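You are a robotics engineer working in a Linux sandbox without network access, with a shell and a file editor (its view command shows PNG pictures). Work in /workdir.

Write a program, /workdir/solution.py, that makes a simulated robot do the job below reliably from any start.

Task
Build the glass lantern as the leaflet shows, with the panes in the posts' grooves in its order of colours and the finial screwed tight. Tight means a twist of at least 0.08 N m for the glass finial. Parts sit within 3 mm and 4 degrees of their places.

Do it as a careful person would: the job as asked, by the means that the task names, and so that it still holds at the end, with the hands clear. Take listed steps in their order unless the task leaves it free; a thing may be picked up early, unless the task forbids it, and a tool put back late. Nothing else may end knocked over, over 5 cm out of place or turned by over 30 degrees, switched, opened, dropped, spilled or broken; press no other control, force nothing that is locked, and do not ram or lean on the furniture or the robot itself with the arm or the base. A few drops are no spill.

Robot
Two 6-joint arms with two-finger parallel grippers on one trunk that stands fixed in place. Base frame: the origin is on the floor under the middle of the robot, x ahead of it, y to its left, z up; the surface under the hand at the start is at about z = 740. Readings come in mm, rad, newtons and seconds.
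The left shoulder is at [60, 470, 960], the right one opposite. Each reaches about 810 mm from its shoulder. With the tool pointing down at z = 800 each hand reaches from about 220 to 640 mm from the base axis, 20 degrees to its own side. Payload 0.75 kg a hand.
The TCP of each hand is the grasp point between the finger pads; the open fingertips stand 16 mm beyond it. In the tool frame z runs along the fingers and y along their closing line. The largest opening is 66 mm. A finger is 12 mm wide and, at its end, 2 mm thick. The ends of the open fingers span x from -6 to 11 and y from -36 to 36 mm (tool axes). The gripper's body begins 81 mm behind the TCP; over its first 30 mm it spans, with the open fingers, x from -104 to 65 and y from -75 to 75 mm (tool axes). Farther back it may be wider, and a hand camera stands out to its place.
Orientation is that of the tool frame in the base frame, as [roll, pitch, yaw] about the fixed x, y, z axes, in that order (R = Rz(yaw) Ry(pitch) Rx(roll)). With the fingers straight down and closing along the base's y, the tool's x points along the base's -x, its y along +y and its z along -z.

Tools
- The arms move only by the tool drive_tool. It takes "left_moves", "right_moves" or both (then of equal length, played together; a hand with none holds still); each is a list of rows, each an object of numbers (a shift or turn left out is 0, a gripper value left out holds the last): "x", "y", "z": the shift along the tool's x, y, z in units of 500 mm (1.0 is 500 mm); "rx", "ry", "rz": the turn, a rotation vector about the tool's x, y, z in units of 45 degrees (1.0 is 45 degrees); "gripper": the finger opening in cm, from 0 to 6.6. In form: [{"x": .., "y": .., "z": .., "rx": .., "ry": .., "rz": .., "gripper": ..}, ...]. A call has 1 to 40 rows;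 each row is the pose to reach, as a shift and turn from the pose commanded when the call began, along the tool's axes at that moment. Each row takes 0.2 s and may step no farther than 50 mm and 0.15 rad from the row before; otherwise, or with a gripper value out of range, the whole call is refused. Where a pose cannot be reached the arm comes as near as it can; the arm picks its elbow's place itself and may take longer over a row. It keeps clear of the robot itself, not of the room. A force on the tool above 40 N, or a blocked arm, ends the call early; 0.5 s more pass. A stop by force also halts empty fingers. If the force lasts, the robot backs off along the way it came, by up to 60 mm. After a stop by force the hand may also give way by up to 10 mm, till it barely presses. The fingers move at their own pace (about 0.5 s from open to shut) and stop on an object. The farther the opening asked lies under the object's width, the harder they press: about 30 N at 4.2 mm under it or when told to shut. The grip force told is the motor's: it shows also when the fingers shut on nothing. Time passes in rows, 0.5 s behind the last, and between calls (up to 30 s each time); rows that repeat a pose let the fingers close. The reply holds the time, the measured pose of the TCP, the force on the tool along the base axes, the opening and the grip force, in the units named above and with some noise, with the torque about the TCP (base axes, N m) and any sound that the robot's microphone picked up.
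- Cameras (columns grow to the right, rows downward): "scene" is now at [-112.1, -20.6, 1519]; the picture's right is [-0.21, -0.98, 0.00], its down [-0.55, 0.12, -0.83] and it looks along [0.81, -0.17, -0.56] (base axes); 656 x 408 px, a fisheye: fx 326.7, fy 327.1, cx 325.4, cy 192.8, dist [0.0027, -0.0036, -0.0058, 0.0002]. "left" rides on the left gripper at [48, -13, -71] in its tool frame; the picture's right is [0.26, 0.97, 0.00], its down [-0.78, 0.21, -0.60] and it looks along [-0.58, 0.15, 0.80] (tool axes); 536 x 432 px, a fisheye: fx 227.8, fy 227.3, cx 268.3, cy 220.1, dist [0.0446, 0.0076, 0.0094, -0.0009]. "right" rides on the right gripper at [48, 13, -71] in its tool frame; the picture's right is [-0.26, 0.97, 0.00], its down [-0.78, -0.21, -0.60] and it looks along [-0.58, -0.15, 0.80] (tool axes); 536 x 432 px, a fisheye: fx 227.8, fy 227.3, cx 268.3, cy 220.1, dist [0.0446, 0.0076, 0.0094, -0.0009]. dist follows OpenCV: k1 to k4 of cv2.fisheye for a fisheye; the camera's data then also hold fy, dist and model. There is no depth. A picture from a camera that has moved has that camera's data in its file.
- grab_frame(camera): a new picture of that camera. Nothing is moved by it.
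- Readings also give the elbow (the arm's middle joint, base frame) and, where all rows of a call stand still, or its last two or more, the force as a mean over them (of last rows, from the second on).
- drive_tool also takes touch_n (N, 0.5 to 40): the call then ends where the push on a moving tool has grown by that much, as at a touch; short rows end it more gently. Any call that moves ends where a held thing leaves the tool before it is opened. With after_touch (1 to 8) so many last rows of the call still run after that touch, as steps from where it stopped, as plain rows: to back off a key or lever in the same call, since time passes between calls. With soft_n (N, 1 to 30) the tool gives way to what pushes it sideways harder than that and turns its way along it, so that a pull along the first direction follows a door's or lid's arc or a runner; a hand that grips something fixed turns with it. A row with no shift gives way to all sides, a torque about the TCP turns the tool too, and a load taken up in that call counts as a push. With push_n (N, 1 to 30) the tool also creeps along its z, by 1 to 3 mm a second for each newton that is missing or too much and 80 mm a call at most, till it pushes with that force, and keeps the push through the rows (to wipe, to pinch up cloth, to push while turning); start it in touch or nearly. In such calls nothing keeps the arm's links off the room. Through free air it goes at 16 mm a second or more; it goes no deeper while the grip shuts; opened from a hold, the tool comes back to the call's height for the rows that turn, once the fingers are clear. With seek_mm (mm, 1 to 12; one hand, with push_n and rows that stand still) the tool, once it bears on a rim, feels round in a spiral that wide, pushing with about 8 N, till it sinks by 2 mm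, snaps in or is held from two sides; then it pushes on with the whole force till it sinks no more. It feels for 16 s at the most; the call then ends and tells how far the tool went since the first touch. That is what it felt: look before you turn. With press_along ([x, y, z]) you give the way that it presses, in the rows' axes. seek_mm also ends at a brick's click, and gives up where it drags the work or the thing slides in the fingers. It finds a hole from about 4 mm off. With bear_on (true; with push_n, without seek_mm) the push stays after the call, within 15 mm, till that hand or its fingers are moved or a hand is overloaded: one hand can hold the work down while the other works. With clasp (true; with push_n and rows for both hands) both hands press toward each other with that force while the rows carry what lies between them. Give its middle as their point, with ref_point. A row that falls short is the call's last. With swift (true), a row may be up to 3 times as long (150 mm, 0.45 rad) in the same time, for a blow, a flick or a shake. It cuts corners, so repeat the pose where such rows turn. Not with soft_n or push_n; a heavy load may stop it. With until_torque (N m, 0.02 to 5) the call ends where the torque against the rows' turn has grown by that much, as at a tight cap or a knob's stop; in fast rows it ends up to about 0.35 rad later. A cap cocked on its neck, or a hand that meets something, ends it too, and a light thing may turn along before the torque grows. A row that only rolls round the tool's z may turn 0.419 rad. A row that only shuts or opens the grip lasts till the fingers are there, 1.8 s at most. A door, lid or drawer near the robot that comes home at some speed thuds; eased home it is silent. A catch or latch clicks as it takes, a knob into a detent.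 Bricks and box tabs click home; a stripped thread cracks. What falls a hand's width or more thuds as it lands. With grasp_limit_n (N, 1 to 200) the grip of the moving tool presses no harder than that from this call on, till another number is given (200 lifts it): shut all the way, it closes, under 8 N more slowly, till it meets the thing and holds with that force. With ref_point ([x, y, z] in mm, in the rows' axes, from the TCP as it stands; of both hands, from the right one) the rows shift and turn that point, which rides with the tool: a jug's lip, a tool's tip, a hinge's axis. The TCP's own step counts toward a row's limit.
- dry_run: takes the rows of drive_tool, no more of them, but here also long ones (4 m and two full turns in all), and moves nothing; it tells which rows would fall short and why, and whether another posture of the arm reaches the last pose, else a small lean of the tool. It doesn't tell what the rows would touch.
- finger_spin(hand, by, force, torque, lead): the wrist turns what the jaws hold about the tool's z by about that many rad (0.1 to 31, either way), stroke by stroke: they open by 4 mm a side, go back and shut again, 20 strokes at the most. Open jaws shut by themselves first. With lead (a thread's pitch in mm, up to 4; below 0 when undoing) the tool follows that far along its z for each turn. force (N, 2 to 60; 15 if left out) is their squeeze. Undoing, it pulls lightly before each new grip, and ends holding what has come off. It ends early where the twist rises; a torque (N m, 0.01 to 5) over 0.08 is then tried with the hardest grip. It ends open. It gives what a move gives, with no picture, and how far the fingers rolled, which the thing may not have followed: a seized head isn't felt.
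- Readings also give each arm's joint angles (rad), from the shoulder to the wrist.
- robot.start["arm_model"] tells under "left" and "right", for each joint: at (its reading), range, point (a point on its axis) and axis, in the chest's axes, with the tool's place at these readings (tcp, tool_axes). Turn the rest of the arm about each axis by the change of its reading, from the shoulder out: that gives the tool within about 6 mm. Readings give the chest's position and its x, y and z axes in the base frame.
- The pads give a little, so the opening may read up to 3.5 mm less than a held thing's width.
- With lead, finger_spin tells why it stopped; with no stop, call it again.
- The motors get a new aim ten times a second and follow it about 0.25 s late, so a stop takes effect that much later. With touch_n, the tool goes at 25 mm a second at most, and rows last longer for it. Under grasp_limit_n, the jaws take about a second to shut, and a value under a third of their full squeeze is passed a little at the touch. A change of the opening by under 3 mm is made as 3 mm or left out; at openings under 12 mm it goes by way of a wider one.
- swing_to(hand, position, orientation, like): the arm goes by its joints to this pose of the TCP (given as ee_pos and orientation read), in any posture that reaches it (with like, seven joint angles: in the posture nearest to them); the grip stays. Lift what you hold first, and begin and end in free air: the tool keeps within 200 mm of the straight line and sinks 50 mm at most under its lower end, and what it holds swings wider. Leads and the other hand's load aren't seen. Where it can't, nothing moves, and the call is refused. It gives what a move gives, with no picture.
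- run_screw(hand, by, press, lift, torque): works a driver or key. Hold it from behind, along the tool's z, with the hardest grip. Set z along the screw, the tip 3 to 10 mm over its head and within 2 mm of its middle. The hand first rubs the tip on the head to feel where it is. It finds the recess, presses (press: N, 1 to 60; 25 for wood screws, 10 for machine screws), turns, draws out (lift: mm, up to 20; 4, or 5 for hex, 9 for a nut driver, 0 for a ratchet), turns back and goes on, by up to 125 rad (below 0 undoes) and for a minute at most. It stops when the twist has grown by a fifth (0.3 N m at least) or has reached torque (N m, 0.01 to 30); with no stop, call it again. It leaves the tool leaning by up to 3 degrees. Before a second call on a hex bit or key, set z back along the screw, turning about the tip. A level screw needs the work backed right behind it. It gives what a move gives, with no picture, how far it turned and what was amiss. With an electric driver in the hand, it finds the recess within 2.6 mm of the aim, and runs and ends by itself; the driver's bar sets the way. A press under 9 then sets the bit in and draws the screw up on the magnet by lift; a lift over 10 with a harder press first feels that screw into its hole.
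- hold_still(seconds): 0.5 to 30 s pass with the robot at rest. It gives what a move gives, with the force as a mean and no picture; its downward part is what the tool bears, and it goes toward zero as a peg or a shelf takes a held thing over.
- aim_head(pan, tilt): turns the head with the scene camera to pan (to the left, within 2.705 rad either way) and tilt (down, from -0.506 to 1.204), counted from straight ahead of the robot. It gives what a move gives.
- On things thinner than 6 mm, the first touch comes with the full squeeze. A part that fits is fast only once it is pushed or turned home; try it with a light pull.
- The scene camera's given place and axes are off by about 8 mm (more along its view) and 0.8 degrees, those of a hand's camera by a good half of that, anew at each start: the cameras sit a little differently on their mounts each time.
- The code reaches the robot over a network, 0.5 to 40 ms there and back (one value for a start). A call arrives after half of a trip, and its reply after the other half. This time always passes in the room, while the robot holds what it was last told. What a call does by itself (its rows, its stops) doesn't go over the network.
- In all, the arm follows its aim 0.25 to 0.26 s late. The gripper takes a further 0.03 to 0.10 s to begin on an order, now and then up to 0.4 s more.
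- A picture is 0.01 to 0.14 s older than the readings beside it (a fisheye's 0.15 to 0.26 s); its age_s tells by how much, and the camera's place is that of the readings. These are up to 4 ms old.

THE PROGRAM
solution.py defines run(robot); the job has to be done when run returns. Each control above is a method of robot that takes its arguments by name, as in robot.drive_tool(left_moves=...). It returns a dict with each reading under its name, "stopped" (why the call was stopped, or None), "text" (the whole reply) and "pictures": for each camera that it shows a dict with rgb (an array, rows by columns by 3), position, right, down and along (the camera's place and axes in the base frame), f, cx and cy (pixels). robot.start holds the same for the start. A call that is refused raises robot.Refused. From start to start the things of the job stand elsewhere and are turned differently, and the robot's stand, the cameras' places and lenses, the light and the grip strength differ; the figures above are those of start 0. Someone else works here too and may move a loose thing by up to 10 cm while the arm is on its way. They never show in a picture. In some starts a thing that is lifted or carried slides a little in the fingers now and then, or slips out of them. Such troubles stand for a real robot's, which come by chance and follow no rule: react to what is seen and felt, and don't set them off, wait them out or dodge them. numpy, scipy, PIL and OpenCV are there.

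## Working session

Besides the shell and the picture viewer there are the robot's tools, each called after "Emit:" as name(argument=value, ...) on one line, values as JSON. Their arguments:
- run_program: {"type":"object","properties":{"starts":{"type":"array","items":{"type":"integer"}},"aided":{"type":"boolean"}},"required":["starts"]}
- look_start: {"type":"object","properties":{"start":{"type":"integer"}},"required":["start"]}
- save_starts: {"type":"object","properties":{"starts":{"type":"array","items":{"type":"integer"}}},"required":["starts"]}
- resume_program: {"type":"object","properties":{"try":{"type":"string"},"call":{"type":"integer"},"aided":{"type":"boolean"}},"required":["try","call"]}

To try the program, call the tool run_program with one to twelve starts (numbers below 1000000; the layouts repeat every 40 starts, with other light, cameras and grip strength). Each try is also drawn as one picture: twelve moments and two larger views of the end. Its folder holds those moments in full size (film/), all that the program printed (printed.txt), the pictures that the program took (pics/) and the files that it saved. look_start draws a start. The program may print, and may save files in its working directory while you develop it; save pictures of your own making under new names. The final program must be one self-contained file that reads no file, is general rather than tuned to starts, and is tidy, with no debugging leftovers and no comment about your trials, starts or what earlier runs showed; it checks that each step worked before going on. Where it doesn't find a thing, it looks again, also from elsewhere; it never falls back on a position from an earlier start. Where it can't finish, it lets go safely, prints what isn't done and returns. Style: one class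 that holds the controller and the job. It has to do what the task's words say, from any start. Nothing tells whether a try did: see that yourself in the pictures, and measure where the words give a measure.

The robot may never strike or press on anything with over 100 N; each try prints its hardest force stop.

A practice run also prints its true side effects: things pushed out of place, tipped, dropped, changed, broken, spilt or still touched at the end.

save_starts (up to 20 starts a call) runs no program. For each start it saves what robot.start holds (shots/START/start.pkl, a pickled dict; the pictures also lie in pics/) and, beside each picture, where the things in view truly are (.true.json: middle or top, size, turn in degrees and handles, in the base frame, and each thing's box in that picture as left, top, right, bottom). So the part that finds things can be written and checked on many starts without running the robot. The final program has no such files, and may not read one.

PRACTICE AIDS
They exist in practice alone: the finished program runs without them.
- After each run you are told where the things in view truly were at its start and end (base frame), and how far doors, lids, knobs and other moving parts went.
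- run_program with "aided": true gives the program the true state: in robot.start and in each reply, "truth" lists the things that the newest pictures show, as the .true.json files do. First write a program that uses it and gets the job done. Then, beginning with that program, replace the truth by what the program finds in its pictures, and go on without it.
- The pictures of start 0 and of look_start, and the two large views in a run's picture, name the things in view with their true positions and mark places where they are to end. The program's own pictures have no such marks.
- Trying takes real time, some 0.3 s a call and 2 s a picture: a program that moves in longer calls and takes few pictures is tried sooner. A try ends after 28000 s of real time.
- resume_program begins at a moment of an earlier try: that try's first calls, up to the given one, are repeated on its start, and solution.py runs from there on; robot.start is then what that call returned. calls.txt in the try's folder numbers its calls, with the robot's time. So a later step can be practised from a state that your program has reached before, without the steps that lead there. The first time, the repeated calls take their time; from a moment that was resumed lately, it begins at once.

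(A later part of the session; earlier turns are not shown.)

```bash
cd /workdir; cat src/d_move.py src/e_plan.py
```

```text
    # ------------------------------------------------------------------ moving

    def angles(self, hand, tool=None):
        """True joint angles: the present ones, or those for a tool pose."""
        if tool is None:
            return self.joints[hand] + self.nodes[f"{hand} arm"].offset
        return inverse(hand, inv(self.pose(f"{hand} shoulder")) @ tool)

    def tool_at(self, hand, q):
        return self.pose(f"{hand} shoulder") @ forward(hand, q)[0]

    def tool(self, hand):
        return self.pose(f"{hand} tool")

    def send(self, hand, commands, grip=None, **options):
        """Plays commanded joint angles as rows.  Tells if they ended at a touch that was waited for."""
        back = inv(forward(hand, self.aim[hand])[0])
        rows = []
        for q in commands:
            step = untwist(back @ forward(hand, q)[0]) / np.repeat((500, np.pi / 4), 3)
            rows.append(dict(zip(("x", "y", "z", "rx", "ry", "rz"), step.tolist())))
            if grip is not None:
                rows[-1]["gripper"] = float(grip) / 10
        stop = self.play(hand, rows, commands[-1], **options)
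        if stop and not ("touch_n" in options and "left the tool" not in stop):
            raise Setback(stop)
        return bool(stop)

    def play(self, hand, rows, end, **options):
        stop = self.take(self.robot.drive_tool(**{f"{hand}_moves": rows}, **options))["stopped"]
        self.aim[hand] = self.joints[hand] if stop else end
        return stop

    def roll(self, hand, angle, step, **options):
        """Turns the wrist alone toward an angle, counted clockwise from above.  Tells if a twist stopped it."""
        sign = -SIDE[hand]
        turn = np.clip(angle - sign * self.aim[hand][5], -36 * step, 36 * step)
        turns = np.r_[np.linspace(0, turn, 2 + int(abs(turn) / step))[1:], turn, turn]
        rows = [{"rz": float(t / (np.pi / 4))} for t in turns]
        stop = self.play(hand, rows, self.aim[hand] + sign * turn * np.eye(6)[5], **options)
        if stop and "torque" not in stop:
            raise Setback(stop)
        return bool(stop)

    def drive(self, hand, path, grip=None, free=True, pace=40.0, **options):
        """Follows true joint angles, leading each joint by as much as it sticks.  Tells if no touch ended that."""
        offset = self.nodes[f"{hand} arm"].offset
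        at = before = self.joints[hand]
        commands = [self.aim[hand]]
        for q in path:
            change = q - offset - at
            goal = np.where(np.abs(change) > 0.0008, q - offset - SAG + STICK * np.sign(change), commands[-1])
            at = np.where(np.abs(change) > 0.0008, q - offset, at)
            last, count = commands[-1], 1
            while True:
                tools = [forward(hand, last + (goal - last) * i / count)[0] for i in range(count + 1)]
                steps = np.array([untwist(inv(a) @ b) for a, b in zip(tools, tools[1:])])
                need = max(np.linalg.norm(steps[:, :3], axis=1).max() / pace, np.linalg.norm(steps[:, 3:], axis=1).max() / 0.135)
                if need <= 1:
                    break
                count = max(count + 1, int(count * need))
            commands += [last + (goal - last) * (i + 1) / count for i in range(count)]
        commands = commands[1:] + commands[-1:]
        for start in range(0, len(commands), 40):
            if self.send(hand, commands[start:start + 40], grip, **options):
                return False
        if free:
            gain = np.clip(0.45 + 5 * np.abs(at - before).max(), 0, 1)
            self.aim[hand] = commands[-1] + gain * (self.joints[hand] - at)
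        return True

    def line(self, hand, start, end, step=20.0):
        """Joint angles along a straight line between two tool poses."""
        shift = untwist(inv(start) @ end)
        count = int(max(np.linalg.norm(shift[:3]) / step, np.linalg.norm(shift[3:]) / 0.1)) + 1
        return [self.angles(hand, start @ twist(shift * (i + 1) / count)) for i in range(count)]

    def pushing(self, hand, tool, point, force):
        """The pose to aim at for the soft arm to push with this force at this point while the tool stays."""
        q = self.angles(hand, tool)
        _, points, axes = forward(hand, q)
        return self.tool_at(hand, q + np.cross(axes, point - points) @ force / STIFFNESS)

    def slide(self, hand, end, step=20.0, **options):
        self.drive(hand, self.line(hand, self.tool(hand), end, step), **options)

    def grip(self, hand, opening, **options):
        self.send(hand, [self.aim[hand]] * 3, opening, **options)
        return self.opening[hand]

    def room(self, hand, without=()):
        """The parts that an arm must keep off, and the one that it holds."""
        held = self.family(f"{hand} tool")[1:]
        names = self.parts(list(without) + held)
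        cloud = np.concatenate([np.zeros((1, 3))] + [carry(self.pose(n), self.nodes[n].shape.cloud) for n in names])
        load = [placed(body, self.between(f"{hand} tool", n)) for n in self.parts() if n in held
                for body in self.nodes[n].shape.solids]
        return SimpleNamespace(cloud=cloud, load=load)

    def clearance(self, hand, q, cloud, bodies):
        """Least distance of bodies on the tool, and of the arm itself, from points and from the table."""
        tool, points, _ = forward(hand, q)
        shoulder = self.pose(f"{hand} shoulder")
        tool, points = shoulder @ tool, carry(shoulder, points)
        near, least = carry(inv(tool), cloud), 60.0
        for body in bodies:
            within = near[((near > body.corners.min(0) - least) & (near < body.corners.max(0) + least)).all(1)]
            if len(within):
                least = min(least, (within @ body.faces[:, :3].T + body.faces[:, 3]).max(1).min())
            least = min(least, (body.corners @ tool[2, :3]).min() + tool[2, 3] - TABLE + 4)
        for a, b in ((points[2], points[3]), (points[3], tool[:3, 3] - 120 * tool[:3, 2])):
            t = np.clip((cloud - a) @ (b - a) / ((b - a) @ (b - a)), 0, 1)
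            least = min(least, np.linalg.norm(cloud - a - t[:, None] * (b - a), axis=1).min() - 55, b[2] - TABLE - 55)
        return least

    def travel(self, hand, end, grip=None):
        """Goes to a tool pose through free air: straight in the joints, or else over the top."""
        room, start = self.room(hand), self.angles(hand)
        low, high = np.array([JOINT_LOW, JOINT_HIGH]) + self.nodes[f"{hand} arm"].offset
        goal = np.clip(self.angles(hand, end), low, high)
        bodies = gripper_solids(hand, self.opening[hand]) + room.load
        needed = min(20, *(self.clearance(hand, q, room.cloud, bodies) - 3 for q in (start, goal)))

        def raised(q, height):
            return np.clip(self.angles(hand, upright(z=height) @ self.tool_at(hand, q)), low, high)

        def drawn_in(q, share):
            return q + share * (self.angles(hand, self.parking(hand)) - q) * (0, 1, 1, 0, 0, 0)

        routes = [[]] + [[raised(start, h), raised(goal, h)] for h in (30, 60, 100, 150)]
        routes += [[raised(start, h), drawn_in(raised(start, h), 0.7), drawn_in(raised(goal, h), 0.7), raised(goal, h)]
                   for h in (60, 150)]
        best, best_gap = None, -np.inf
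        for route in routes:
            stops = [start, *route, goal]
            gap = min(self.clearance(hand, a + (b - a) * t, room.cloud, bodies) for a, b in zip(stops, stops[1:])
                      for t in np.linspace(0, 1, 3 + int(np.abs(b - a).max() / 0.05)))
            if gap > best_gap:
                best, best_gap = stops, gap
            if gap >= needed:
                break
        if best_gap < min(needed, 5):
            raise Setback("there is no free way for the arm")
        self.drive(hand, best[1:], grip)

    def rise_clear(self, hand):
        """Draws the hand straight up until it is free."""
        room = self.room(hand)
        bodies = gripper_solids(hand, self.opening[hand]) + room.load
        for height in range(20, 160, 15):
            end = upright(z=height) @ self.tool(hand)
            if self.clearance(hand, self.angles(hand, end), room.cloud, bodies) > 12:
                break
        self.slide(hand, end, 6)

    def parking(self, hand):
        return upright(260, 470 * SIDE[hand], 1050, -0.87 * SIDE[hand]) @ leaning(0.7)

    def park(self, hand):
        self.travel(hand, self.parking(hand))

    def unfold(self):
        """Takes both arms aside, out of the head's sight."""
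        for hand in SIDE:
            self.aim[hand] = self.joints[hand] - SAG
            self.drive(hand, [self.angles(hand, self.parking(hand))], OPEN)
        self.take(self.robot.aim_head(pan=0.0, tilt=0.87))

    # ------------------------------------------------------------------ planning

    def ease(self, hand, tools, rise=0.0):
        """How far within the joints' ranges each tool pose is, also if raised.  Half a unit is plenty."""
        back = inv(self.pose(f"{hand} shoulder"))
        q = np.array([inverse(hand, back @ upright(z=z) @ tools) for z in {0.0, rise}]) - self.nodes[f"{hand} arm"].offset
        return np.minimum((np.minimum(q - JOINT_LOW, JOINT_HIGH - q) * (3, 4, 0.82, 3, 1.5, 3)).min((0, -1)), 0.55)

    def rate_grasps(self, hand, name, seats, rise, options=None):
        """How good each grasp is for taking a part from where it is to each of the seats; -1 if out of reach."""
        options = options or self.nodes[name].grasps
        return worth(np.minimum(self.ease(hand, self.pose(name) @ options.poses, 35),
                                self.ease(hand, seats[..., None, :, :] @ options.poses, rise)), options)

    def plan(self, name, seats, rise, finish=None, base=None, bonus=0.0, options=None, without=(), hands=tuple(SIDE)):
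        """The best hand, grasp and seat (on the base) with room for the gripper at both ends; None if there is none."""
        options, places = options or self.nodes[name].grasps, self.pose(base) @ seats
        if not len(seats):
            return None
        scores = np.array([self.rate_grasps(hand, name, places, rise, options) for hand in hands])
        turns = Rotation.from_matrix(places[:, :3, :3] @ self.pose(name)[:3, :3].T).magnitude()
        merit = np.where(scores > -1, scores + (bonus - 0.01 * turns)[:, None], -np.inf)
        cloud = self.room("left", [*self.family(name), *without]).cloud

        def has_room(hand, tool):
            return self.clearance(hand, self.angles(hand, tool), cloud, gripper_solids(hand, options.opening)) > 4

        for _ in range(400):
            i, j, k = np.unravel_index(merit.argmax(), merit.shape)
            hand, grasp = hands[i], options.poses[k]
            if merit[i, j, k] == -np.inf:
                break
            if not has_room(hand, self.pose(name) @ grasp):
                merit[i, :, k] = -np.inf
            elif has_room(hand, places[j] @ grasp):
                return SimpleNamespace(name=name, hand=hand, grasp=grasp, options=options, seat=seats[j],
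                                       finish=finish, score=scores[i, j, k], merit=merit[i, j, k])
            merit[i, j, k] = -np.inf
        return None

    def gap(self, name, places, other, poses):
        """How far apart two parts would be on the table in these poses, taken as rectangles."""
        def beyond(m, own, far):
            return (np.abs(m[..., :2, 3]) - own.half - np.abs(m[..., :2, :2]) @ far.half).max(-1)

        m, shapes = inv(places) @ poses, (self.nodes[name].shape, self.nodes[other].shape)
        return np.maximum(beyond(m, *shapes), beyond(inv(m), *shapes[::-1]))

    def gaps(self, name, places, others):
        return np.min([self.gap(name, places, n, self.pose(n)) for n in others], 0)

    def on_table(self, name, places):
        corners = carry(places, square(*self.nodes[name].shape.half, 0))
        return (corners[..., 0] > np.polyval(self.front, corners[..., 1])).all(1)

    def rate_sites(self):
        """Places for the plinth, the present one first, and what speaks against each for posts and finial."""
        x, y, yaw = grid(np.arange(290, 420, 12), np.arange(-120, 80, 12), np.arange(9) * QUARTER / 9).T
        sites = upright(x, y, TABLE, yaw)
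        sites = np.r_[[self.pose("plinth")], sites[self.on_table("plinth", sites) & (self.gaps("plinth", sites, ["post stand"]) > 18)]]
        posts = [loss(self.rate_grasps("left", name, sites[:, None] @ POST_SEATS, 35).max(-1)) for name in POSTS]
        total = 0.5 * np.min([sum(posts[i][:, k] for i, k in enumerate(order)) for order in permutations(range(4))], 0)
        screwing = {hand: loss(self.ease(hand, sites @ upright(z=205) @ leaning(0), 30)) for hand in SIDE}
        total += 3 * np.minimum(*screwing.values()) + 0.4 * screwing["left" if self.pose("finial")[1, 3] > 0 else "right"]
        total[1:] += 0.06 * 3 ** self.moves["plinth"]
        total[1:] += 0.08 * sum(self.gaps("plinth", sites[1:], [n]) < 15 for n in LOOSE if self.nodes[n].parent is None)
        return sites, total

    def rate_stand_places(self):
        """Places for the pane stand, the present one first, and what speaks against each for the parts behind it.

        It is moved mainly along its length, so that a push on its end can take it back."""
        stand, home = self.pose("pane stand"), self.pose("stand's home")

        def hindrance(name):
            plan = self.plan(name, self.pose(name)[None], 35, without=PANES if name == "finial" else ())
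            return 2 * min(plan.score + 0.1 if plan else -0.9, 0) ** 2

        behind = [n for n in SMALL if self.nodes[n].parent is None and self.pose(n)[0, 3] > home[0, 3]
                  and self.gaps("pane stand", stand, [n]) < 120 and hindrance(n) > 0.02]
        towards = np.sign((inv(home) @ (SHOULDER[0], -SHOULDER[1], TABLE, 1))[:2])
        length, across, turn = grid((0, 60, 100, 140, 180), (-33, -17, 0, 17, 33), (-0.28, 0, 0.28)).T
        places = home @ upright(yaw=turn) @ upright(length * towards[0], across * towards[1])
        places = np.r_[[stand], places[self.on_table("pane stand", places) & (self.gaps("pane stand", places, ["post stand"]) > 15)]]
        total = np.linalg.norm((places - stand)[:, :2, ::3] * (0.3, 0.0004), axis=1).sum(1)
        total[1:] += 0.08 * 3 ** self.moves["pane stand"]
        for i, place in enumerate(places):
            with self.imagine("pane stand", place):
                total[i] += sum(map(hindrance, behind))
        return places, total

    def choose_layout(self):
        """Where the pane stand and the plinth should be for the arms to reach all that they need."""
        (sites, by_site), (places, by_place), options = self.rate_sites(), self.rate_stand_places(), self.grasps["pane"]
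        slots = np.array([self.nodes[self.pane(colour)].pose for colour in AROUND])
        fitting = self.ease("right", sites[:, None, None] @ PANE_SEATS[:, None] @ options.poses, 125).reshape(len(sites), 4, 2, -1)
        site_free = self.gaps("plinth", sites, ["pane stand"]) > 12
        totals = by_place[:, None] + by_site
        for total, place in zip(totals, places):
            taking = self.ease("right", place @ slots[:, None] @ options.poses, 35)
            panes = [loss(worth(np.minimum(ease, fitting), options).max((2, 3))) for ease in taking]
            total += np.min([sum(panes[i][:, (i + k) % 4] for i in range(4)) for k in range(4)], 0)
            back = place @ upright((inv(place) @ self.pose("stand's home"))[0, 3])
            gaps = np.minimum(*(self.gap("plinth", sites, "pane stand", m) for m in (place, back)))
            place_free = self.gaps("pane stand", place, ["plinth"]) > 8
            total += 0.002 * np.maximum(50 - gaps, 0) + 99 * ~(site_free | place_free)
            total += 99 * (gaps < np.where(np.arange(len(sites)), 18, 8))
        i, k = np.unravel_index(totals.argmin(), totals.shape)
        return places[i], sites[k]

    def plan_lay_out(self):
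        """The next move that sets the table up for building, if any."""
        stand = self.pose("pane stand")
        if not self.moves["pane stand"]:
            self.nodes["stand's home"].pose = stand
        goal, site = self.nodes["stand's goal"].pose, self.nodes["site"].pose = self.choose_layout()
        pull, move = not np.allclose(goal, stand), not np.allclose(site, self.pose("plinth"))
        plans = []
        for name in LOOSE:
            if self.nodes[name].parent is None and (
                    self.gaps("plinth", site, [name]) < (45 if name == "finial" else 15 if move else 0)
                    or pull and self.gaps("pane stand", goal, [name]) < 25):
                plans.append(self.plan_aside(name))
        if move and self.gaps("plinth", site, ["pane stand"]) > 12:
            plans.append(self.plan("plinth", site @ QUARTERS, 30, self.set_down))
        if pull and self.gaps("pane stand", goal, ["plinth"]) > 8:
            slots = [self.nodes[n].pose for n in PANES]
            edges = np.array([m @ upright(yaw=np.pi * ((m[0, 3] > 0) == (m[0, 0] > 0))) for m in slots])
            plans.append(self.plan("pane stand", goal[None], 35, self.drag, options=held_at(self.grasps["pulling"], edges)))
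        if not (move or pull) and (plan := self.plan_loose("finial")) and plan.finish == self.set_down and plan.score > 0.25:
            plans.append(plan)
        return next(filter(None, plans), None)

    def plan_return(self):
        """A push that takes the pane stand back to where it stood, if it is far from there."""
        way = untwist(self.between("pane stand", "stand's home"))
        if not 0 < self.moves["pane stand"] < 6 or np.hypot(*way[:2]) < 42 or abs(way[0]) < 15:
            return None
        end = upright(yaw=np.pi * (way[0] < 0)) @ upright(-108)
        place = self.pose("pane stand") @ upright(way[0], np.clip(way[1], *np.multiply((-0.12, 0.12), abs(way[0]))))
        return self.plan("pane stand", place[None], 35, self.drag, options=held_at(self.grasps["pushing"], end[None]))

    def plan_aside(self, name, least=-9.0):
        """Takes a loose part to a new, free place from where a hand can go on with it, with at least this score."""
        node = self.nodes[name]
        x, y, yaw = grid(np.arange(280, 510, 25), np.arange(-400, 401, 25), np.arange(4) * QUARTER).T
        places = upright(x, y, TABLE, yaw)
        gaps = np.minimum(self.gaps(name, places, [*self.parts([name]), *PLACES]), self.gaps(name, places, ["site"]) - 45)
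        new = np.all([np.hypot(x - m[0, 3], y - m[1, 3]) > 30 for m in (self.pose(name), *node.visited)], 0)
        free = self.on_table(name, upright(-15) @ places) & (gaps > 20) & new
        places, gaps, taking = places[free], gaps[free], node.grasps
        fitting, use, users = self.grasps["screwing"] if name == "finial" else taking, -1, []
        for hand in SIDE:
            there = self.ease(hand, self.pose("site") @ SEATS[name][:, None] @ fitting.poses, 30).max(0)
            direct = worth(np.minimum(self.ease(hand, places[:, None] @ fitting.poses, 35), there), fitting)
            relayed = worth(np.minimum(self.ease(hand, places[:, None] @ taking.poses, 35), there.max()), taking)
            use = np.maximum(use, np.maximum(direct.max(1), relayed.max(1) - 0.4))
            users += [hand] * bool(there.max() > 0.03)
        bonus, good = use + 0.003 * np.minimum(gaps, 50), (use > least) & bool(users)
        while plan := self.plan(name, places[good], 30, self.set_down, bonus=bonus[good]):
            with self.imagine(name, plan.seat):
                if self.plan(name, plan.seat[None], 35, hands=users):
                    return plan
            good &= (places != plan.seat)[:, :2, 3].any(1)
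        return None

    def plan_loose(self, name):
        """Fits the tea light, the roof or the finial, by way of a better place if need be."""
        finish, options = (self.start_thread, self.grasps["screwing"]) if name == "finial" else (self.insert, None)
        plan = self.plan(name, SEATS[name], 30, finish, "plinth", options=options)
        score = plan.score if plan else -1
        return (self.plan_aside(name, score + 0.12) if score < 0.2 else None) or plan

    def socket(self, post):
        return np.linalg.norm(POST_SEATS[:, :2, 3] - self.nodes[post].pose[:2, 3], axis=1).argmin()

    def is_fitted(self, post):
        return post in self.seated and abs(wrap(heading(self.nodes[post].pose) - self.socket(post) * QUARTER)) < 0.7

    def plan_post(self):
        """The post to move next: the hardest one of the best pairing of posts and sockets.

        A post may first be set in the wrong way round, to be taken anew.  One that bars the others changes its socket."""
        taken = {self.socket(n): n for n in POSTS if n in self.seated}
        waiting = tuple(n for n in POSTS if n not in self.seated)

        @cache
        def plan_for(name, k, without=()):
            seats, bonus = POST_SEATS[k] @ QUARTERS, np.array([0, -0.5, -0.65, -0.5])
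            if taken.get(k) == name:
                bonus[np.einsum("kij,ij->k", seats, self.nodes[name].pose).argmax()] = -np.inf
            return self.plan(name, seats, 35, self.insert, "plinth", bonus, without=without)

        def cost(name, k):
            if taken.get(k) == name and self.is_fitted(name):
                return 0
            plan = plan_for(name, k, waiting)
            return 0.01 + loss(plan.merit) + 0.25 * self.is_fitted(name) + 0.2 * self.moves[name, k] if plan else 9

        pairings = sorted(permutations(range(4)), key=lambda order: sum(map(cost, POSTS, order)))
        for movers, order in product((waiting, taken.values()), pairings):
            pairs = [(n, k) for n, k in zip(POSTS, order) if n in movers and taken.get(k, n) == n and cost(n, k)]
            for pair in sorted(pairs, key=lambda pair: -cost(*pair)):
                if plan := plan_for(*pair):
                    self.moves[pair] += 1
                    return plan
        return None

    def pane(self, colour):
        return next(name for name in PANES if self.nodes[name].colour == colour)

    def plan_pane(self):
        """The next pane in the leaflet's order.  The first one's side is chosen to suit them all."""
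        def plan_for(colour, turn):
            seats = PANE_SEATS.reshape(4, 2, 4, 4)[(AROUND.index(colour) + turn) % 4]
            return self.plan(self.pane(colour), seats, 125, self.glaze, "plinth")

        def total(turn):
            return sum(loss(plan.score) if plan else 9 for plan in (plan_for(c, turn) for c in AROUND))

        if not self.seated & set(PANES):
            self.turn = min(range(4), key=total)
        return plan_for(next(c for c in FITTING if self.pane(c) not in self.seated), self.turn)

    def next_plan(self):
        """What to take next and what to do with it, in the leaflet's order; None if it is out of reach."""
        if not self.seated & set(POSTS) and (plan := self.plan_lay_out()):
            return plan
        self.nodes["site"].pose = self.pose("plinth")
        if "tea light" not in self.seated:
            return self.plan_loose("tea light")
        if not all(map(self.is_fitted, POSTS)):
            return self.plan_post()
        if not self.seated >= set(PANES):
            return self.plan_pane()
        if self.nodes["finial"].parent == "roof":
            return self.plan("finial", self.pose("finial")[None], 30, self.tighten, options=self.grasps["screwing"])
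        finial = self.plan_loose("finial")
        if finial and finial.finish == self.set_down:
            return finial
        return self.plan_loose("roof") if "roof" not in self.seated else self.plan_return() or finial
```

```bash
cd /workdir; cat src/f_find.py src/h_job.py; cat dev/dbg.py dev/xc.py dev/x12.py dev/x13.py
```

```text
    # ------------------------------------------------------------------ finding

    def survey(self):
        """Finds the table's edge and all parts, and tells the panes' colours and the posts' grooves."""
        views = [self.picture("scene")]
        self.read_front(views[0])
        for name in LARGE:
            self.locate(name, views)
            self.match(views[0], self.family(name), 1.0)
        views += [self.look(hand) for hand in SIDE]
        views.append(self.inspect("right", "pane stand", 0.0))
        self.read_colours(views)
        views += [self.inspect("left", "post stand", side) for side in (-0.7, 0.7)]
        for name in POSTS:
            self.read_grooves(views[-2:], name)
        for name in SMALL:
            self.locate(name, views)

    def report_votes(self, *a):
        pass

    def peer(self, hand, point, towards):
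        """Looks down at a point on the table, roughly along a heading."""
        yaw, tilt, distance = grid(towards + np.linspace(-0.4, 0.4, 5), (0.3, 0.5, 0.7), (140, 180, 220)).T
        tools = upright(*point, TABLE + 100, yaw) @ leaning(tilt) @ upright(z=-distance)
        merit = self.ease(hand, tools) - 0.002 * distance - 0.3 * np.abs(yaw - towards) - 0.1 * tilt
        self.call_in(hand)
        self.travel(hand, tools[np.where(tools[:, 2, 3] > TABLE + 200, merit, -np.inf).argmax()])
        return self.look(hand, *[n for n in SMALL if self.nodes[n].found and self.nodes[n].parent is None])

    def inspect(self, hand, name, side):
        """Looks at a stand from above its front, and from this far round to the side."""
        stand = self.pose(name)
        view = self.peer(hand, stand[:2, 3], wrap(heading(stand) - QUARTER, np.pi) + side)
        if not view.seen[name]:
            self.doubtful.add(name)
            raise Setback(f"the {name} is not seen where it should be")
        return view

    def locate(self, name, views):
        """Searches for a part in these pictures, then in more from all over the table, till the find is beyond doubt."""
        node, peered = self.nodes[name], []
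        spots = [self.pose(name)[:2, 3]] * node.found + [(640, -170), (600, -320), (380, -200), (600, 200), (380, 200)]
        while True:
            pose, likeness = self.search(name, views)
            if likeness > (1.2 if name in LARGE else 1.33) or not spots:
                break
            fresh = likeness > 1.1 and all(np.linalg.norm(pose[:2, 3] - spot) > 40 for spot in peered)
            x, y = pose[:2, 3] if fresh else spots.pop(0)
            hand = "left" if y > 0 else "right"
            peered.append((x, y))
            views.append(self.peer(hand, (x, y), np.arctan2(y - SIDE[hand] * SHOULDER[1], x - SHOULDER[0])))
        if likeness < 1.1:
            raise Setback(f"the {name} cannot be found")
        self.reset(name, None, pose, (12, 12, 0.2, 0.001, 0.001, 0.06 * bool(node.shape.period)))
        for member in self.family(name):
            self.nodes[member].found = True

    def read_front(self, view):
        """The table's front edge as a line x(y): the middle one of the lines through its steps from dark to bright."""
        xs, ys = np.arange(170, 370, 2.0), np.arange(-400, 401, 40.0)
        at = pixels(view, project(view, carry(inv(view.pose), grid(xs, ys, (TABLE,)))))
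        tone = view.rgb[at].mean(1).reshape(len(xs), -1)
        edge = xs[2:-2][(tone[4:] - tone[:-4]).argmax(0)]
        slope = np.median((edge[10:] - edge[:-10]) / (ys[10:] - ys[:-10]))
        self.front = (slope, np.median(edge - slope * ys))

    def read_colours(self, views):
        votes = np.zeros((4, 4))
        for view, (i, name) in product(views, enumerate(PANES)):
            pose = inv(view.pose) @ self.pose(name)
            at = pixels(view, project(view, carry(pose, self.marks(view, [name], pose).paint["glass"])))
            votes[i] += [view.colours[colour][at].sum() for colour in AROUND]
        best = max(permutations(range(4)), key=lambda order: votes[range(4), order].sum())
        for name, k in zip(PANES, best):
            self.nodes[name].colour = AROUND[k]
        self.report_votes(votes)

    def read_grooves(self, views, name):
        """Turns a post's model so that its grooves lie where the top has shown notches so far.  Tells if it had to."""
        node = self.nodes[name]
        kept, notches = node.pose, node.notches
        for view in views:
            best, pose = 0, None
            for quarter in QUARTERS:
                node.pose = kept @ quarter
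                prior = inv(view.pose) @ self.pose(name)
                marks = self.marks(view, [name], prior)
                fit = self.fit(view, marks, prior, self.doubt(view.camera, name))
                if fit and len(marks.points) * (fit.quality - 0.4) > best:
                    best, pose = len(marks.points) * (fit.quality - 0.4), prior @ twist(fit.shift) @ inv(quarter)
            if pose is None or hidden(view.pose[:3, 3], carry(view.pose @ pose, square(9, 9, POST_LENGTH)), view.robot, 0).any():
                continue
            spots = np.r_[square(5.5, 5.5, POST_LENGTH)[None], carry(QUARTERS, square(0.7, 1, POST_LENGTH, 6.5))]
            tones = np.log(view.rgb[pixels(view, project(view, carry(pose, spots)))] + 10)
            notches += np.linalg.norm(tones[1:] - np.median(tones[0], axis=0), axis=2).mean(1) ** 0.5
        turn = (notches + np.roll(notches, -1)).argmax()
        self.note("grooves", name, notches * 10, turn)
        node.pose, node.notches = kept @ QUARTERS[turn], np.roll(notches, -turn)
        return turn > 0

    def find(self, hand, *names):
        """Measures parts with the hand's camera."""
        view = self.last_view = self.look(hand, *names)
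        for name in names:
            if not view.seen[name]:
                self.doubtful.add(name)
                raise Setback(f"the {name} is not seen where it should be")
        return view

    def review(self):
        """Looks the table over afresh, with both arms aside, and searches for what is not where it was."""
        loose = [n for n in LARGE + SMALL if self.nodes[n].parent is None]
        views = [self.look(camera, *[n for n in loose if self.nodes[n].found]) for camera in ("scene", *SIDE)]
        for name in loose:
            seen = [view.seen.get(name) for view in views]
            if name in self.doubtful or seen.count(True) < seen.count(False):
                self.locate(name, views + [self.last_view] * (name in self.doubtful and self.last_view is not None))
        self.doubtful.clear()

    # ------------------------------------------------------------------ the job

    def recover(self):
        """Gets the hands clear after a setback and finds out where things are now."""
        plan = self.held
        if plan and self.grip(plan.hand, 0) < plan.options.width - 3:
            self.held = None
            self.note("DROP", plan.name, self.pose(plan.name)[:3, 3])
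            self.reset(plan.name, *self.nodes[plan.name].origin, (2, 2, 0.5, 0.02, 0.02, 0.03))
            self.doubtful.add(plan.name)
        for hand in SIDE:
            if not self.is_parked(hand):
                if not (self.held and self.held.hand == hand):
                    self.grip(hand, min(self.opening[hand] + 20, OPEN))
                self.rise_clear(hand)
                self.park(hand)
        self.review()

    def step(self):
        """Takes the next part and does with it what is planned."""
        plan = self.held or self.next_plan()
        if plan is None:
            raise Setback("the next part is out of reach")
        self.note("PLAN", plan.name, plan.finish.__name__, plan.hand, plan.score, np.arccos(np.clip(-plan.grasp[2, 2], -1, 1)), plan.seat[:3, 3])
        if not self.held:
            self.take_hold(plan)
        plan.finish(plan)

    def persist(self, action):
        """Does something, and tries again after setbacks.  Tells whether it got done."""
        for attempt in range(5):
            try:
                if attempt:
                    self.recover()
                action()
                return True
            except (Setback, self.robot.Refused) as trouble:
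                self.note("SETBACK", trouble)
                print(f"Setback: {trouble}")
        return False

    def build(self):
        self.enter_parts()
        going = self.persist(self.unfold) and self.persist(self.survey)
        for _ in range(40):
            if going and "finial" not in self.seated:
                going = self.persist(self.step)
        self.persist(self.put_back)
        self.persist(self.recover)
        missing = [n for n in ("tea light", *POSTS, *PANES, "roof", "finial") if n not in self.seated]
        print("Not done: " + ", ".join(missing) if missing else "The lantern is built.")


import pickle, time, traceback
np.set_printoptions(precision=1, suppress=True, linewidth=200)
class Spy:
    def __init__(s, robot, b):
        s._r, s._b, s.start, s.Refused = robot, b, robot.start, robot.Refused
    def __getattr__(s, n):
        def call(**kw):
            r = getattr(s._r, n)(**kw); b = s._b; b.calls += 1
            if 'truth' in r and r['truth']: b.truth = r['truth']
            if n == 'grab_frame': b.rgb = r['pictures'][kw['camera']]['rgb']; b.data = r['pictures'][kw['camera']]
            elif r.get('stopped') or any(k in kw for k in ('push_n','touch_n','lead','until_torque')) or any(w in r['text'] for w in ('short','ound','slid')):
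                t = r['text']; b.say('REPLY', n, {k: v for k, v in kw.items() if 'moves' not in k}, r.get('stopped'), '|', ' '.join(l for l in t.split('\n') if not l.startswith(('clock','left_','right_','chest','head')))[:500])
            return r
        return call
class Dbg(LanternBuilder):
    def __init__(s, robot):
        s.calls = 0; s.f = open('dbg.txt', 'w'); s.n = 0; s.truth = []; s.notes = []
        super().__init__(Spy(robot, s))
    def say(s, *a): print(f'[{s.calls} {s.reading["clock"]:.0f}s]', *a, file=s.f, flush=True)
    def report(s, v, n, m, ft, seen):
        s.notes.append(f"{n} {len(m.points)} q{ft.quality:.2f} c{ft.colour:.2f} s{ft.surprise:.0f}{'' if seen else ' NO'}")
    def report_search(s, n, g, sc): s.say('search', n, *[f'({m[0,3]:.0f},{m[1,3]:.0f},{m[2,3]:.0f}) {l:.2f}' for m, l in zip(g, sc)])
    def report_votes(s, v): s.say('votes', v.round().astype(int).tolist())
    def note(s, *a): s.say('NOTE', *[np.r_[x[:3], np.degrees(x[3:])] if isinstance(x, np.ndarray) and x.shape == (6,) else round(x, 2) if isinstance(x, float) else x for x in a], 'F', *[s.force(h) for h in SIDE if np.linalg.norm((s.tool(h) - s.parking(h))[:3, 3]) > 80])
    def picture(s, camera):
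        v = super().picture(camera); v.data = s.data; s.n += 1; v.n = s.n
        v.before = pickle.dumps(dict(nodes={k: SimpleNamespace(**{**vars(n), 'shape': None, 'grasps': None}) for k, n in s.nodes.items()}, cov=s.cov, joints=s.joints, opening=s.opening))
        return v
    def look(s, camera, *w, **k):
        v = super().look(camera, *w, **k); s.show(v); return v
    def show(s, v):
        s.say('look', v.n, v.camera, ', '.join(s.notes)); s.notes = []
        pts = [project(v, carry(P, s.marks(v, [n], P).points)) for n in s.parts() for P in [s.between(v.camera, n)]]
        pickle.dump(dict(data=v.data, camera=v.camera, before=v.before, pts=np.concatenate(pts), truth=s.truth, poses={n: s.pose(n) for n in s.nodes}), open(f'v{v.n:03d}.pkl', 'wb'))
    def send(s, hand, commands, *a, **k):
        try: super().send(hand, commands, *a, **k)
        finally: s.log.append((s.calls, hand, commands[-1], s.joints[hand], s.reading[hand + '_ft_force'], s.reading[hand + '_wrist_torque'], s.opening[hand]))
    def rel(s, base, name):
        d = untwist(s.between(base, name)); return np.r_[d[:3], np.degrees(d[3:])]
    def tr(s, key):
        return [(t['centre'], t['yaw'], t['tilt']) for t in s.truth if key in t['name']]
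    def force(s, h): return np.array(s.reading[h + '_ft_force'])
    def dump(s):
        pickle.dump({k: {a: SimpleNamespace(**{**vars(n), 'shape': None, 'grasps': None}) for a, n in v.items()} if k == 'nodes' else v for k, v in vars(s).items() if k not in ('robot', 'f', 'rgb', 'data', 'log', 'reading', 'dock', 'last_view', 'shapes', 'grasps')}, open(f'state{s.calls}.pkl', 'wb')); s.say('DUMP', s.calls)
    def step(s):
        if not s.held: s.dump()
        super().step()
    def load(s, path):
        vars(s).update(pickle.load(open('/workdir/runs/' + path, 'rb')))
        s.shapes, s.grasps = make_shapes(), make_grasps()
        for n, node in s.nodes.items():
            kind = PLACES.get(n) or (n if n in s.shapes else n.split()[0])
            node.shape, node.grasps = s.shapes.get(kind), s.grasps.get(kind); node.visited = getattr(node, 'visited', [])
def run(robot):
    b = Dbg(robot); b.log = []
    try: job(b)
    except Exception: b.say(traceback.format_exc()); print(traceback.format_exc()[-120:])
    pickle.dump(b.log, open('log.pkl', 'wb'))
def aim_at(h, p, dist, az, tilt):
    R = upright(yaw=az) @ leaning(tilt); return frame(np.array(p) - dist * R[:3, 2]) @ R
def azim(h, p): return np.arctan2(p[1] - 470 * SIDE[h], p[0] - 60)
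def deg(d): return np.r_[d[:3], np.degrees(d[3:])]
def grooves(b, h):
    v = b.picture(h)
    for n in POSTS:
        base = b.nodes[n].pose.copy(); q = []
        for k in range(4):
            b.nodes[n].pose = base @ upright(yaw=k * QUARTER)
            pr = b.between(h, n); f = b.fit(v, b.marks(v, [n], pr), pr, b.doubt(h, n)); q.append(f.quality if f else 0)
        b.nodes[n].pose = base @ upright(yaw=int(np.argmax(q)) * QUARTER)
        b.say(n, np.round(np.array(q) * 100), b.pose(n)[:3, 3], np.degrees(heading(b.pose(n))))
    b.show(v)
def job(b): b.build()
class Dropper(Dbg):
    """Test only: opens the hand in mid-carry."""
    drop = None
    def bring(s, hand, name, pose):
        s.armed = s.drop is not None
        try: super().bring(hand, name, pose)
        finally: s.armed = False
    def play(s, hand, rows, end, **o):
        if getattr(s, 'armed', False) and len(rows) > 4:
            k = int(np.clip(s.drop * len(rows), 1, len(rows) - 3)); s.drop = None; s.armed = False
            rows = [dict(r) for r in rows[:k + 3]]
            for r in rows[k:]: r['gripper'] = min(6.6, s.opening[hand] / 10 + 2.5)
            s.take(s.robot.drive_tool(**{f'{hand}_moves': rows})); s.aim[hand] = s.joints[hand]
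            s.say('TESTDROP', s.held.name, k, s.pose(s.held.name)[:3, 3])
            return 'the held thing left the tool'
        return super().play(hand, rows, end, **o)
Dbg = Dropper
```

```bash
cd /workdir; cat src/g_handle.py
```

```text
    # ------------------------------------------------------------------ handling

    def is_parked(self, hand):
        return np.linalg.norm((self.tool(hand) - self.parking(hand))[:3, 3]) < 80

    def call_in(self, hand):
        """Makes way for a hand."""
        for other in SIDE:
            if other != hand and not self.is_parked(other):
                self.park(other)

    def take_hold(self, plan):
        """Brings the fingers to a part as planned, by sight, and closes them on it."""
        hand, name, options = plan.hand, plan.name, plan.options

        def goal(height):
            return upright(z=height) @ self.pose(name) @ plan.grasp

        self.call_in(hand)
        self.travel(hand, goal(35) @ upright(z=-50), options.opening)
        view = self.find(hand, name)
        if name in POSTS and self.read_grooves([view], name):
            raise Setback(f"the grooves of {name} face another way")
        self.slide(hand, goal(32), 10)
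        self.find(hand, name)
        self.slide(hand, goal(0), 10)
        for _ in range(3):
            self.find(hand, name)
            if np.abs((self.tool(hand) - goal(0))[:3, 3]).max() < 1.5:
                break
            self.slide(hand, goal(0))
        self.note("pick", name, untwist(inv(goal(0)) @ self.tool(hand)))
        if options.width:
            self.clasp(hand, name, options.width)

    def clasp(self, hand, name, width):
        self.grip(hand, 0)
        self.note("width", self.opening[hand], self.reading[f"{hand}_grip_force"])
        if not width - 4 < self.opening[hand] < width + 2:
            raise Setback(f"the fingers did not close on the {name}")

    def lift(self, plan):
        """Lifts the part between the fingers clear, unless it is in the air already."""
        hand, name, node = plan.hand, plan.name, self.nodes[plan.name]
        if not self.held:
            height = 125 if name in PANES and node.parent == "plinth" else 35
            if node.parent != "plinth":
                node.origin = node.parent, node.pose
            self.held = plan
            self.seated.discard(name)
            self.attach(name, f"{hand} tool")
            self.slacken(name, 1.0)
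            self.slide(hand, upright(z=height) @ self.tool(hand), 5)
            self.check_hold(hand, name, 1.5)

    def note(self, *a):
        pass

    def check_hold(self, hand, name, play):
        """Measures a part in the hand, where it may have slid by about so much."""
        self.slacken(name, play)
        self.find(hand, name)

    def steer(self, hand, name, poses, step=1.5, forces=None, **options):
        """Moves the held part through these poses, pushing at its foot with a force at each."""
        tools = [pose @ self.between(name, f"{hand} tool") for pose in poses]
        if forces is not None:
            tools = [self.pushing(hand, tool, pose[:3, 3], force) for tool, pose, force in zip(tools, poses, forces)]
        tools.insert(0, self.tool(hand))
        return self.drive(hand, [q for a, b in zip(tools, tools[1:]) for q in self.line(hand, a, b, step)], **options)

    def bring(self, hand, name, pose):
        self.travel(hand, pose @ self.between(name, f"{hand} tool"))
        self.check_hold(hand, name, 0.7)

    def release(self, plan, parent):
        """Lets go of a part that stands on the table or the parent, and draws the hand away."""
        self.attach(plan.name, parent)
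        self.held = None
        self.grip(plan.hand, plan.options.opening)
        self.loosen(plan.name, (1, 1, 1.5, 0.02, 0.02, 0.02))
        self.slide(plan.hand, upright(z=35) @ self.tool(plan.hand), 6)

    def ground(self, name):
        """Takes in that a part rests on the table."""
        x, y, yaw = *self.pose(name)[:2, 3], heading(self.pose(name))
        self.observe(None, name, upright(x, y, TABLE, yaw), (1e3, 1e3, 0.2, 0.001, 0.001, 1e3))

    def set_down(self, plan):
        """Carries a part to another place on the table."""
        hand, name = plan.hand, plan.name
        self.lift(plan)
        self.bring(hand, name, upright(z=25) @ plan.seat)
        self.steer(hand, name, [upright(z=4) @ plan.seat], 10)
        self.steer(hand, name, [upright(z=-3) @ plan.seat], free=False)
        self.release(plan, None)
        self.moves[name] += 1
        self.nodes[name].visited.append(plan.seat)
        self.ground(name)
        self.find(hand, name)

    def put_back(self):
        """Returns the part in the hand, if any, to where it came from."""
        if plan := self.held:
            parent, pose = self.nodes[plan.name].origin
            self.bring(plan.hand, plan.name, upright(z=30) @ self.pose(parent) @ pose)
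            self.steer(plan.hand, plan.name, [self.pose(parent) @ pose], 3, free=False, touch_n=8)
            self.release(plan, parent)

    def drag(self, plan):
        """Slides the pane stand over the table: pulled by a pane, or pushed with the fingertips."""
        hand, name = plan.hand, plan.name
        if not self.moves[name]:
            self.nodes["stand's home"].pose = self.pose(name)
        self.moves[name] += 1
        self.attach(name, f"{hand} tool")
        try:
            if not self.steer(hand, name, [plan.seat], 4, free=False, touch_n=25):
                raise Setback("the pane stand does not slide")
        finally:
            self.attach(name, None)
            self.loosen(name, (5, 5, 5, 0.03, 0.03, 0.08))
            self.ground(name)
        self.grip(hand, plan.options.opening)
        self.slide(hand, upright(z=15) @ self.tool(hand) @ upright(z=-50), 8)
        self.find(hand, name)

    def watch(self, hand, name, play):
        """Measures a held part against the lantern, which may have been nudged."""
        self.loosen("plinth", np.multiply(play, (1, 1, 0, 0, 0, 0.01)))
        self.slacken(name, play)
        if name == "roof":
            self.look("left" if hand == "right" else "right", name, *POSTS)
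        self.find(hand, name)

    def miss(self, name, seat):
        """How far a part is from its seat in the plinth's frame: shift and turn."""
        return untwist(inv(seat) @ self.between("plinth", name))

    def dock(self, hand, name, seat, fit, corner):
        """Sets the held part in a close fit.  Tells whether it went in.

        It is tipped so that one corner dips first, and that corner is stroked against the wall
        of the fit, a little lower each time, until the rest drops in too."""
        way, down = np.array([np.cos(corner), np.sin(corner), 0]), np.array([0, 0, -1.0])

        def at(aside, dip, share=1.0):
            turn = share * fit.tilt * np.cross((0, 0, 1), way)
            return self.pose("plinth") @ seat @ frame(aside * way + (0, 0, fit.depth + share * fit.tilt * fit.radius - dip), turn)

        for dip in (-9, -3):
            self.steer(hand, name, [at(fit.off, dip)], 8)
            self.watch(hand, name, 0.1)
        self.note("dock", name, untwist(inv(at(fit.off, -3)) @ self.pose(name)))
        push = fit.push * (self.pose("plinth") @ seat)[:3, :3] @ way
        strokes = [stroke for dip in (1.0, 2.2, 3.4, 4.6) for stroke in ((at(fit.off, dip), 0 * push), (at(fit.on, dip), push))]
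        poses, forces = zip(*strokes, (at(fit.on / 2, 6), push + down))
        self.steer(hand, name, poses, 2.0, forces, free=False)
        self.note("swept", self.miss(name, seat))
        self.watch(hand, name, 1.0)
        miss = self.miss(name, seat)
        self.note("seen", miss)
        if miss[2] > fit.depth - fit.caught or np.hypot(*miss[:2]) > 5:
            return False
        self.steer(hand, name, [at(0, min(fit.depth, 6), 0), at(0, fit.depth, 0)], 2.0, [0.5 * down, 2.5 * down], free=False)
        self.note("home", self.miss(name, seat))
        return self.miss(name, seat)[2] < 3

    def thread(self, hand, name, seat, side):
        """Feeds the held pane into the grooves of two posts and down.  Tells whether it went in.

        The posts rock in their sockets.  One lower corner goes down between them and finds the first
        groove by a sideways wiggle; that post is pushed out till the other corner can follow."""
        top, half = POST_LENGTH - TENON, PANE_WIDTH / 2
        posts = [n for n in POSTS if abs((inv(seat) @ self.nodes[n].pose)[1, 3]) < SOCKET]

        def go(*stops, step=1.5, **options):
            """Moves the leading corner through stops (out, aside, dip, lean); tells how far the posts are spread."""
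            self.steer(hand, name, [self.pose("plinth") @ seat @ frame((side * out, aside, top - dip), (0, side * lean, 0))
                                    @ upright(-side * half) for out, aside, dip, lean in stops], step, **options)
            self.slacken(name, (0.5, 0.3, 0.5, 0.25, 0.8, 0.25))
            for post in posts:
                self.loosen(post, (0.2, 0.2, 0, 0.015, 0.015, 0.015))
            view = self.look(hand, name, *posts)
            tops = np.array([(inv(seat) @ self.nodes[n].pose @ upright(z=POST_LENGTH))[0, 3] for n in posts])
            self.note("go", stops[-1], self.miss(name, seat), tops, [view.seen[n] for n in (name, *posts)])
            return np.ptp(tops) - 2 * SOCKET

        go((28, 0, -8, 0.2), step=8)
        go((28, 0, 8, 0.2), step=4)
        go((35, 0, 8, 0.2), (36, 3, 8, 0.2), (37, -3, 8, 0.2), (37, 3, 8, 0.2), (38, 0, 8, 0.2), (44, 0, 8, 0.17))
        go((45, 0, 9, 0), (half, 0, 11, 0))
        for reach in (3, 4, 5):
            if go((half, reach, 13, 0), (half, -reach, 15, 0), (half, reach, 17, 0), (half, 0, 20, 0)) < 3.3:
                break
        if go((half, 0, 65, 0), step=4, touch_n=12) > 6 or self.miss(name, seat)[2] > 65:
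            return False
        self.steer(hand, name, self.pose("plinth") @ seat @ upright(z=(7, 0)), 3, [(0, 0, 0), (0, 0, -2.0)], free=False, touch_n=12)
        self.note("home", self.miss(name, seat))
        return self.miss(name, seat)[2] < 15

    def settle(self, plan):
        """Lets go of a part in its seat and checks it there, from farther back if the fingers hide it."""
        hand, name = plan.hand, plan.name
        self.release(plan, "plinth")
        if not self.look(hand, name).seen[name]:
            self.slacken(name, (1, 1, 4, 1, 1, 1))
            self.slide(hand, upright(z=15) @ self.tool(hand) @ upright(z=-45))
            self.find(hand, name)
        miss = self.miss(name, plan.seat)
        self.note("seated", name, miss)
        if miss[2] > 3 or np.hypot(*miss[:2]) > 4 or np.hypot(*miss[3:5]) > 0.06:
            raise Setback(f"the {name} is not in its seat")
        self.seated.add(name)
        self.reset(name, "plinth", plan.seat, (0.7, 0.7, 0.3, 0.015, 0.015, 0.02))

    def insert(self, plan):
        """Sets the tea light, a post or the roof in its seat."""
        hand, name, seat = plan.hand, plan.name, plan.seat
        fit = FITS["post" if name in POSTS else name]
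        self.lift(plan)
        self.bring(hand, name, self.pose("plinth") @ seat @ upright(z=fit.depth + 25))
        corners = np.arange(0.5, 4) * QUARTER
        turns = fit.tilt * np.c_[-np.sin(corners), np.cos(corners), 0 * corners]
        ease = self.ease(hand, self.pose("plinth") @ seat @ frame((0, 0, fit.depth), turns) @ plan.grasp)
        for corner in np.tile(corners[np.argsort(-ease)[:2]], 3):
            if self.dock(hand, name, seat, fit, corner):
                return self.settle(plan)
            self.slide(hand, upright(z=12) @ self.tool(hand), 4)
            self.check_hold(hand, name, 0.7)
        raise Setback(f"the {name} does not go in")

    def glaze(self, plan):
        """Sets a pane between two posts."""
        hand, name, seat = plan.hand, plan.name, plan.seat
        above, sides = seat @ upright(z=POST_LENGTH - TENON + 25), np.array([1, -1])
        self.lift(plan)
        self.bring(hand, name, self.pose("plinth") @ above)
        ease = self.ease(hand, self.pose("plinth") @ seat @ frame((0, 0, 125), np.outer(sides, (0, 0.2, 0))) @ plan.grasp)
        for side in np.tile(sides[np.argsort(-ease)], 2):
            self.note("side", side)
            self.straighten_posts()
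            if self.thread(hand, name, seat, side):
                self.straighten_posts()
                return self.settle(plan)
            self.steer(hand, name, [self.pose("plinth") @ above], 6)
        raise Setback(f"the {self.nodes[name].colour} pane does not go in")

    def straighten_posts(self):
        """Takes in that the posts right themselves when let be."""
        for name in POSTS:
            self.reset(name, "plinth", POST_SEATS[self.socket(name)], (0.5, 0.5, 0.2, 0.008, 0.008, 0.02))

    def finial_offset(self, hand):
        """Measures how far the finial is from its home on the roof."""
        self.loosen("roof", (0.5, 0.5, 0.3, 0.003, 0.003, 0.01))
        self.slacken("finial", (0.3, 0.3, 0.7, 0.4, 0.4, 0))
        self.find(hand, "roof", "finial")
        offset = self.between("roof", "finial")[:3, 3] - (0, 0, FINIAL_HOME)
        self.note("finial", offset, self.between("plinth", "roof")[:3, 3])
        return offset

    def screw(self, hand, step):
        """Bears lightly on the finial and turns it by one stroke.  Tells if the twist stopped that."""
        tool = self.tool(hand)
        self.slide(hand, self.pushing(hand, tool, tool[:3, 3], (0, 0, -3.0)), free=False)
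        return self.roll(hand, STROKE, step, until_torque=TWIST)

    def start_thread(self, plan):
        """Sets the finial on the stud and turns it, and lets go only when it has taken."""
        hand, name = plan.hand, plan.name

        def lower(height, step, **options):
            self.steer(hand, name, [self.pose("roof") @ upright(z=FINIAL_HOME + height, yaw=heading(self.between("roof", name)))],
                       step, **options)
            return self.finial_offset(hand)

        self.lift(plan)
        self.bring(hand, name, self.pose("plinth") @ plan.seat @ upright(z=35))
        self.roll(hand, -STROKE, 0.4)
        for _ in range(4):
            for height in (28, THREAD + 10, THREAD + 4):
                lower(height, 4)
            if np.hypot(*lower(THREAD - 1, 1, free=False)[:2]) < 2.5:
                self.screw(hand, 0.16)
                offset = self.finial_offset(hand)
                if np.hypot(*offset[:2]) < 2 and offset[2] < THREAD + 0.5:
                    self.attach(name, "roof")
                    self.held = None
                    return self.tighten(plan)
                self.roll(hand, -STROKE, 0.16)
        raise Setback("the finial does not take the thread")

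    def tighten(self, plan):
        """Screws the finial on until the twist stops two strokes running, the second a slow one."""
        hand, name, stops = plan.hand, plan.name, 0
        for _ in range(14):
            self.grip(hand, plan.options.opening)
            self.roll(hand, -STROKE, 0.4)
            for _ in range(2):
                self.finial_offset(hand)
                yaw = heading(self.tool(hand) @ inv(plan.options.poses[0]))
                goal = upright(*self.pose(name)[:3, 3], yaw) @ plan.options.poses[0]
                if np.abs((self.tool(hand) - goal)[:3, 3]).max() < 1.5:
                    break
                self.slide(hand, goal)
            self.clasp(hand, name, plan.options.width)
            stops = stops + 1 if self.screw(hand, 0.04 if stops else 0.16) else 0
            self.loosen("plinth", (0.3, 0.3, 0, 0, 0, 0.04 if stops else 0.003))
            if stops == 2:
                self.release(plan, "roof")
                if self.finial_offset(hand)[2] > 2.5:
                    raise Setback("the finial is stuck above its seat")
                return self.seated.add(name)
        raise Setback("the finial does not get tight")
```

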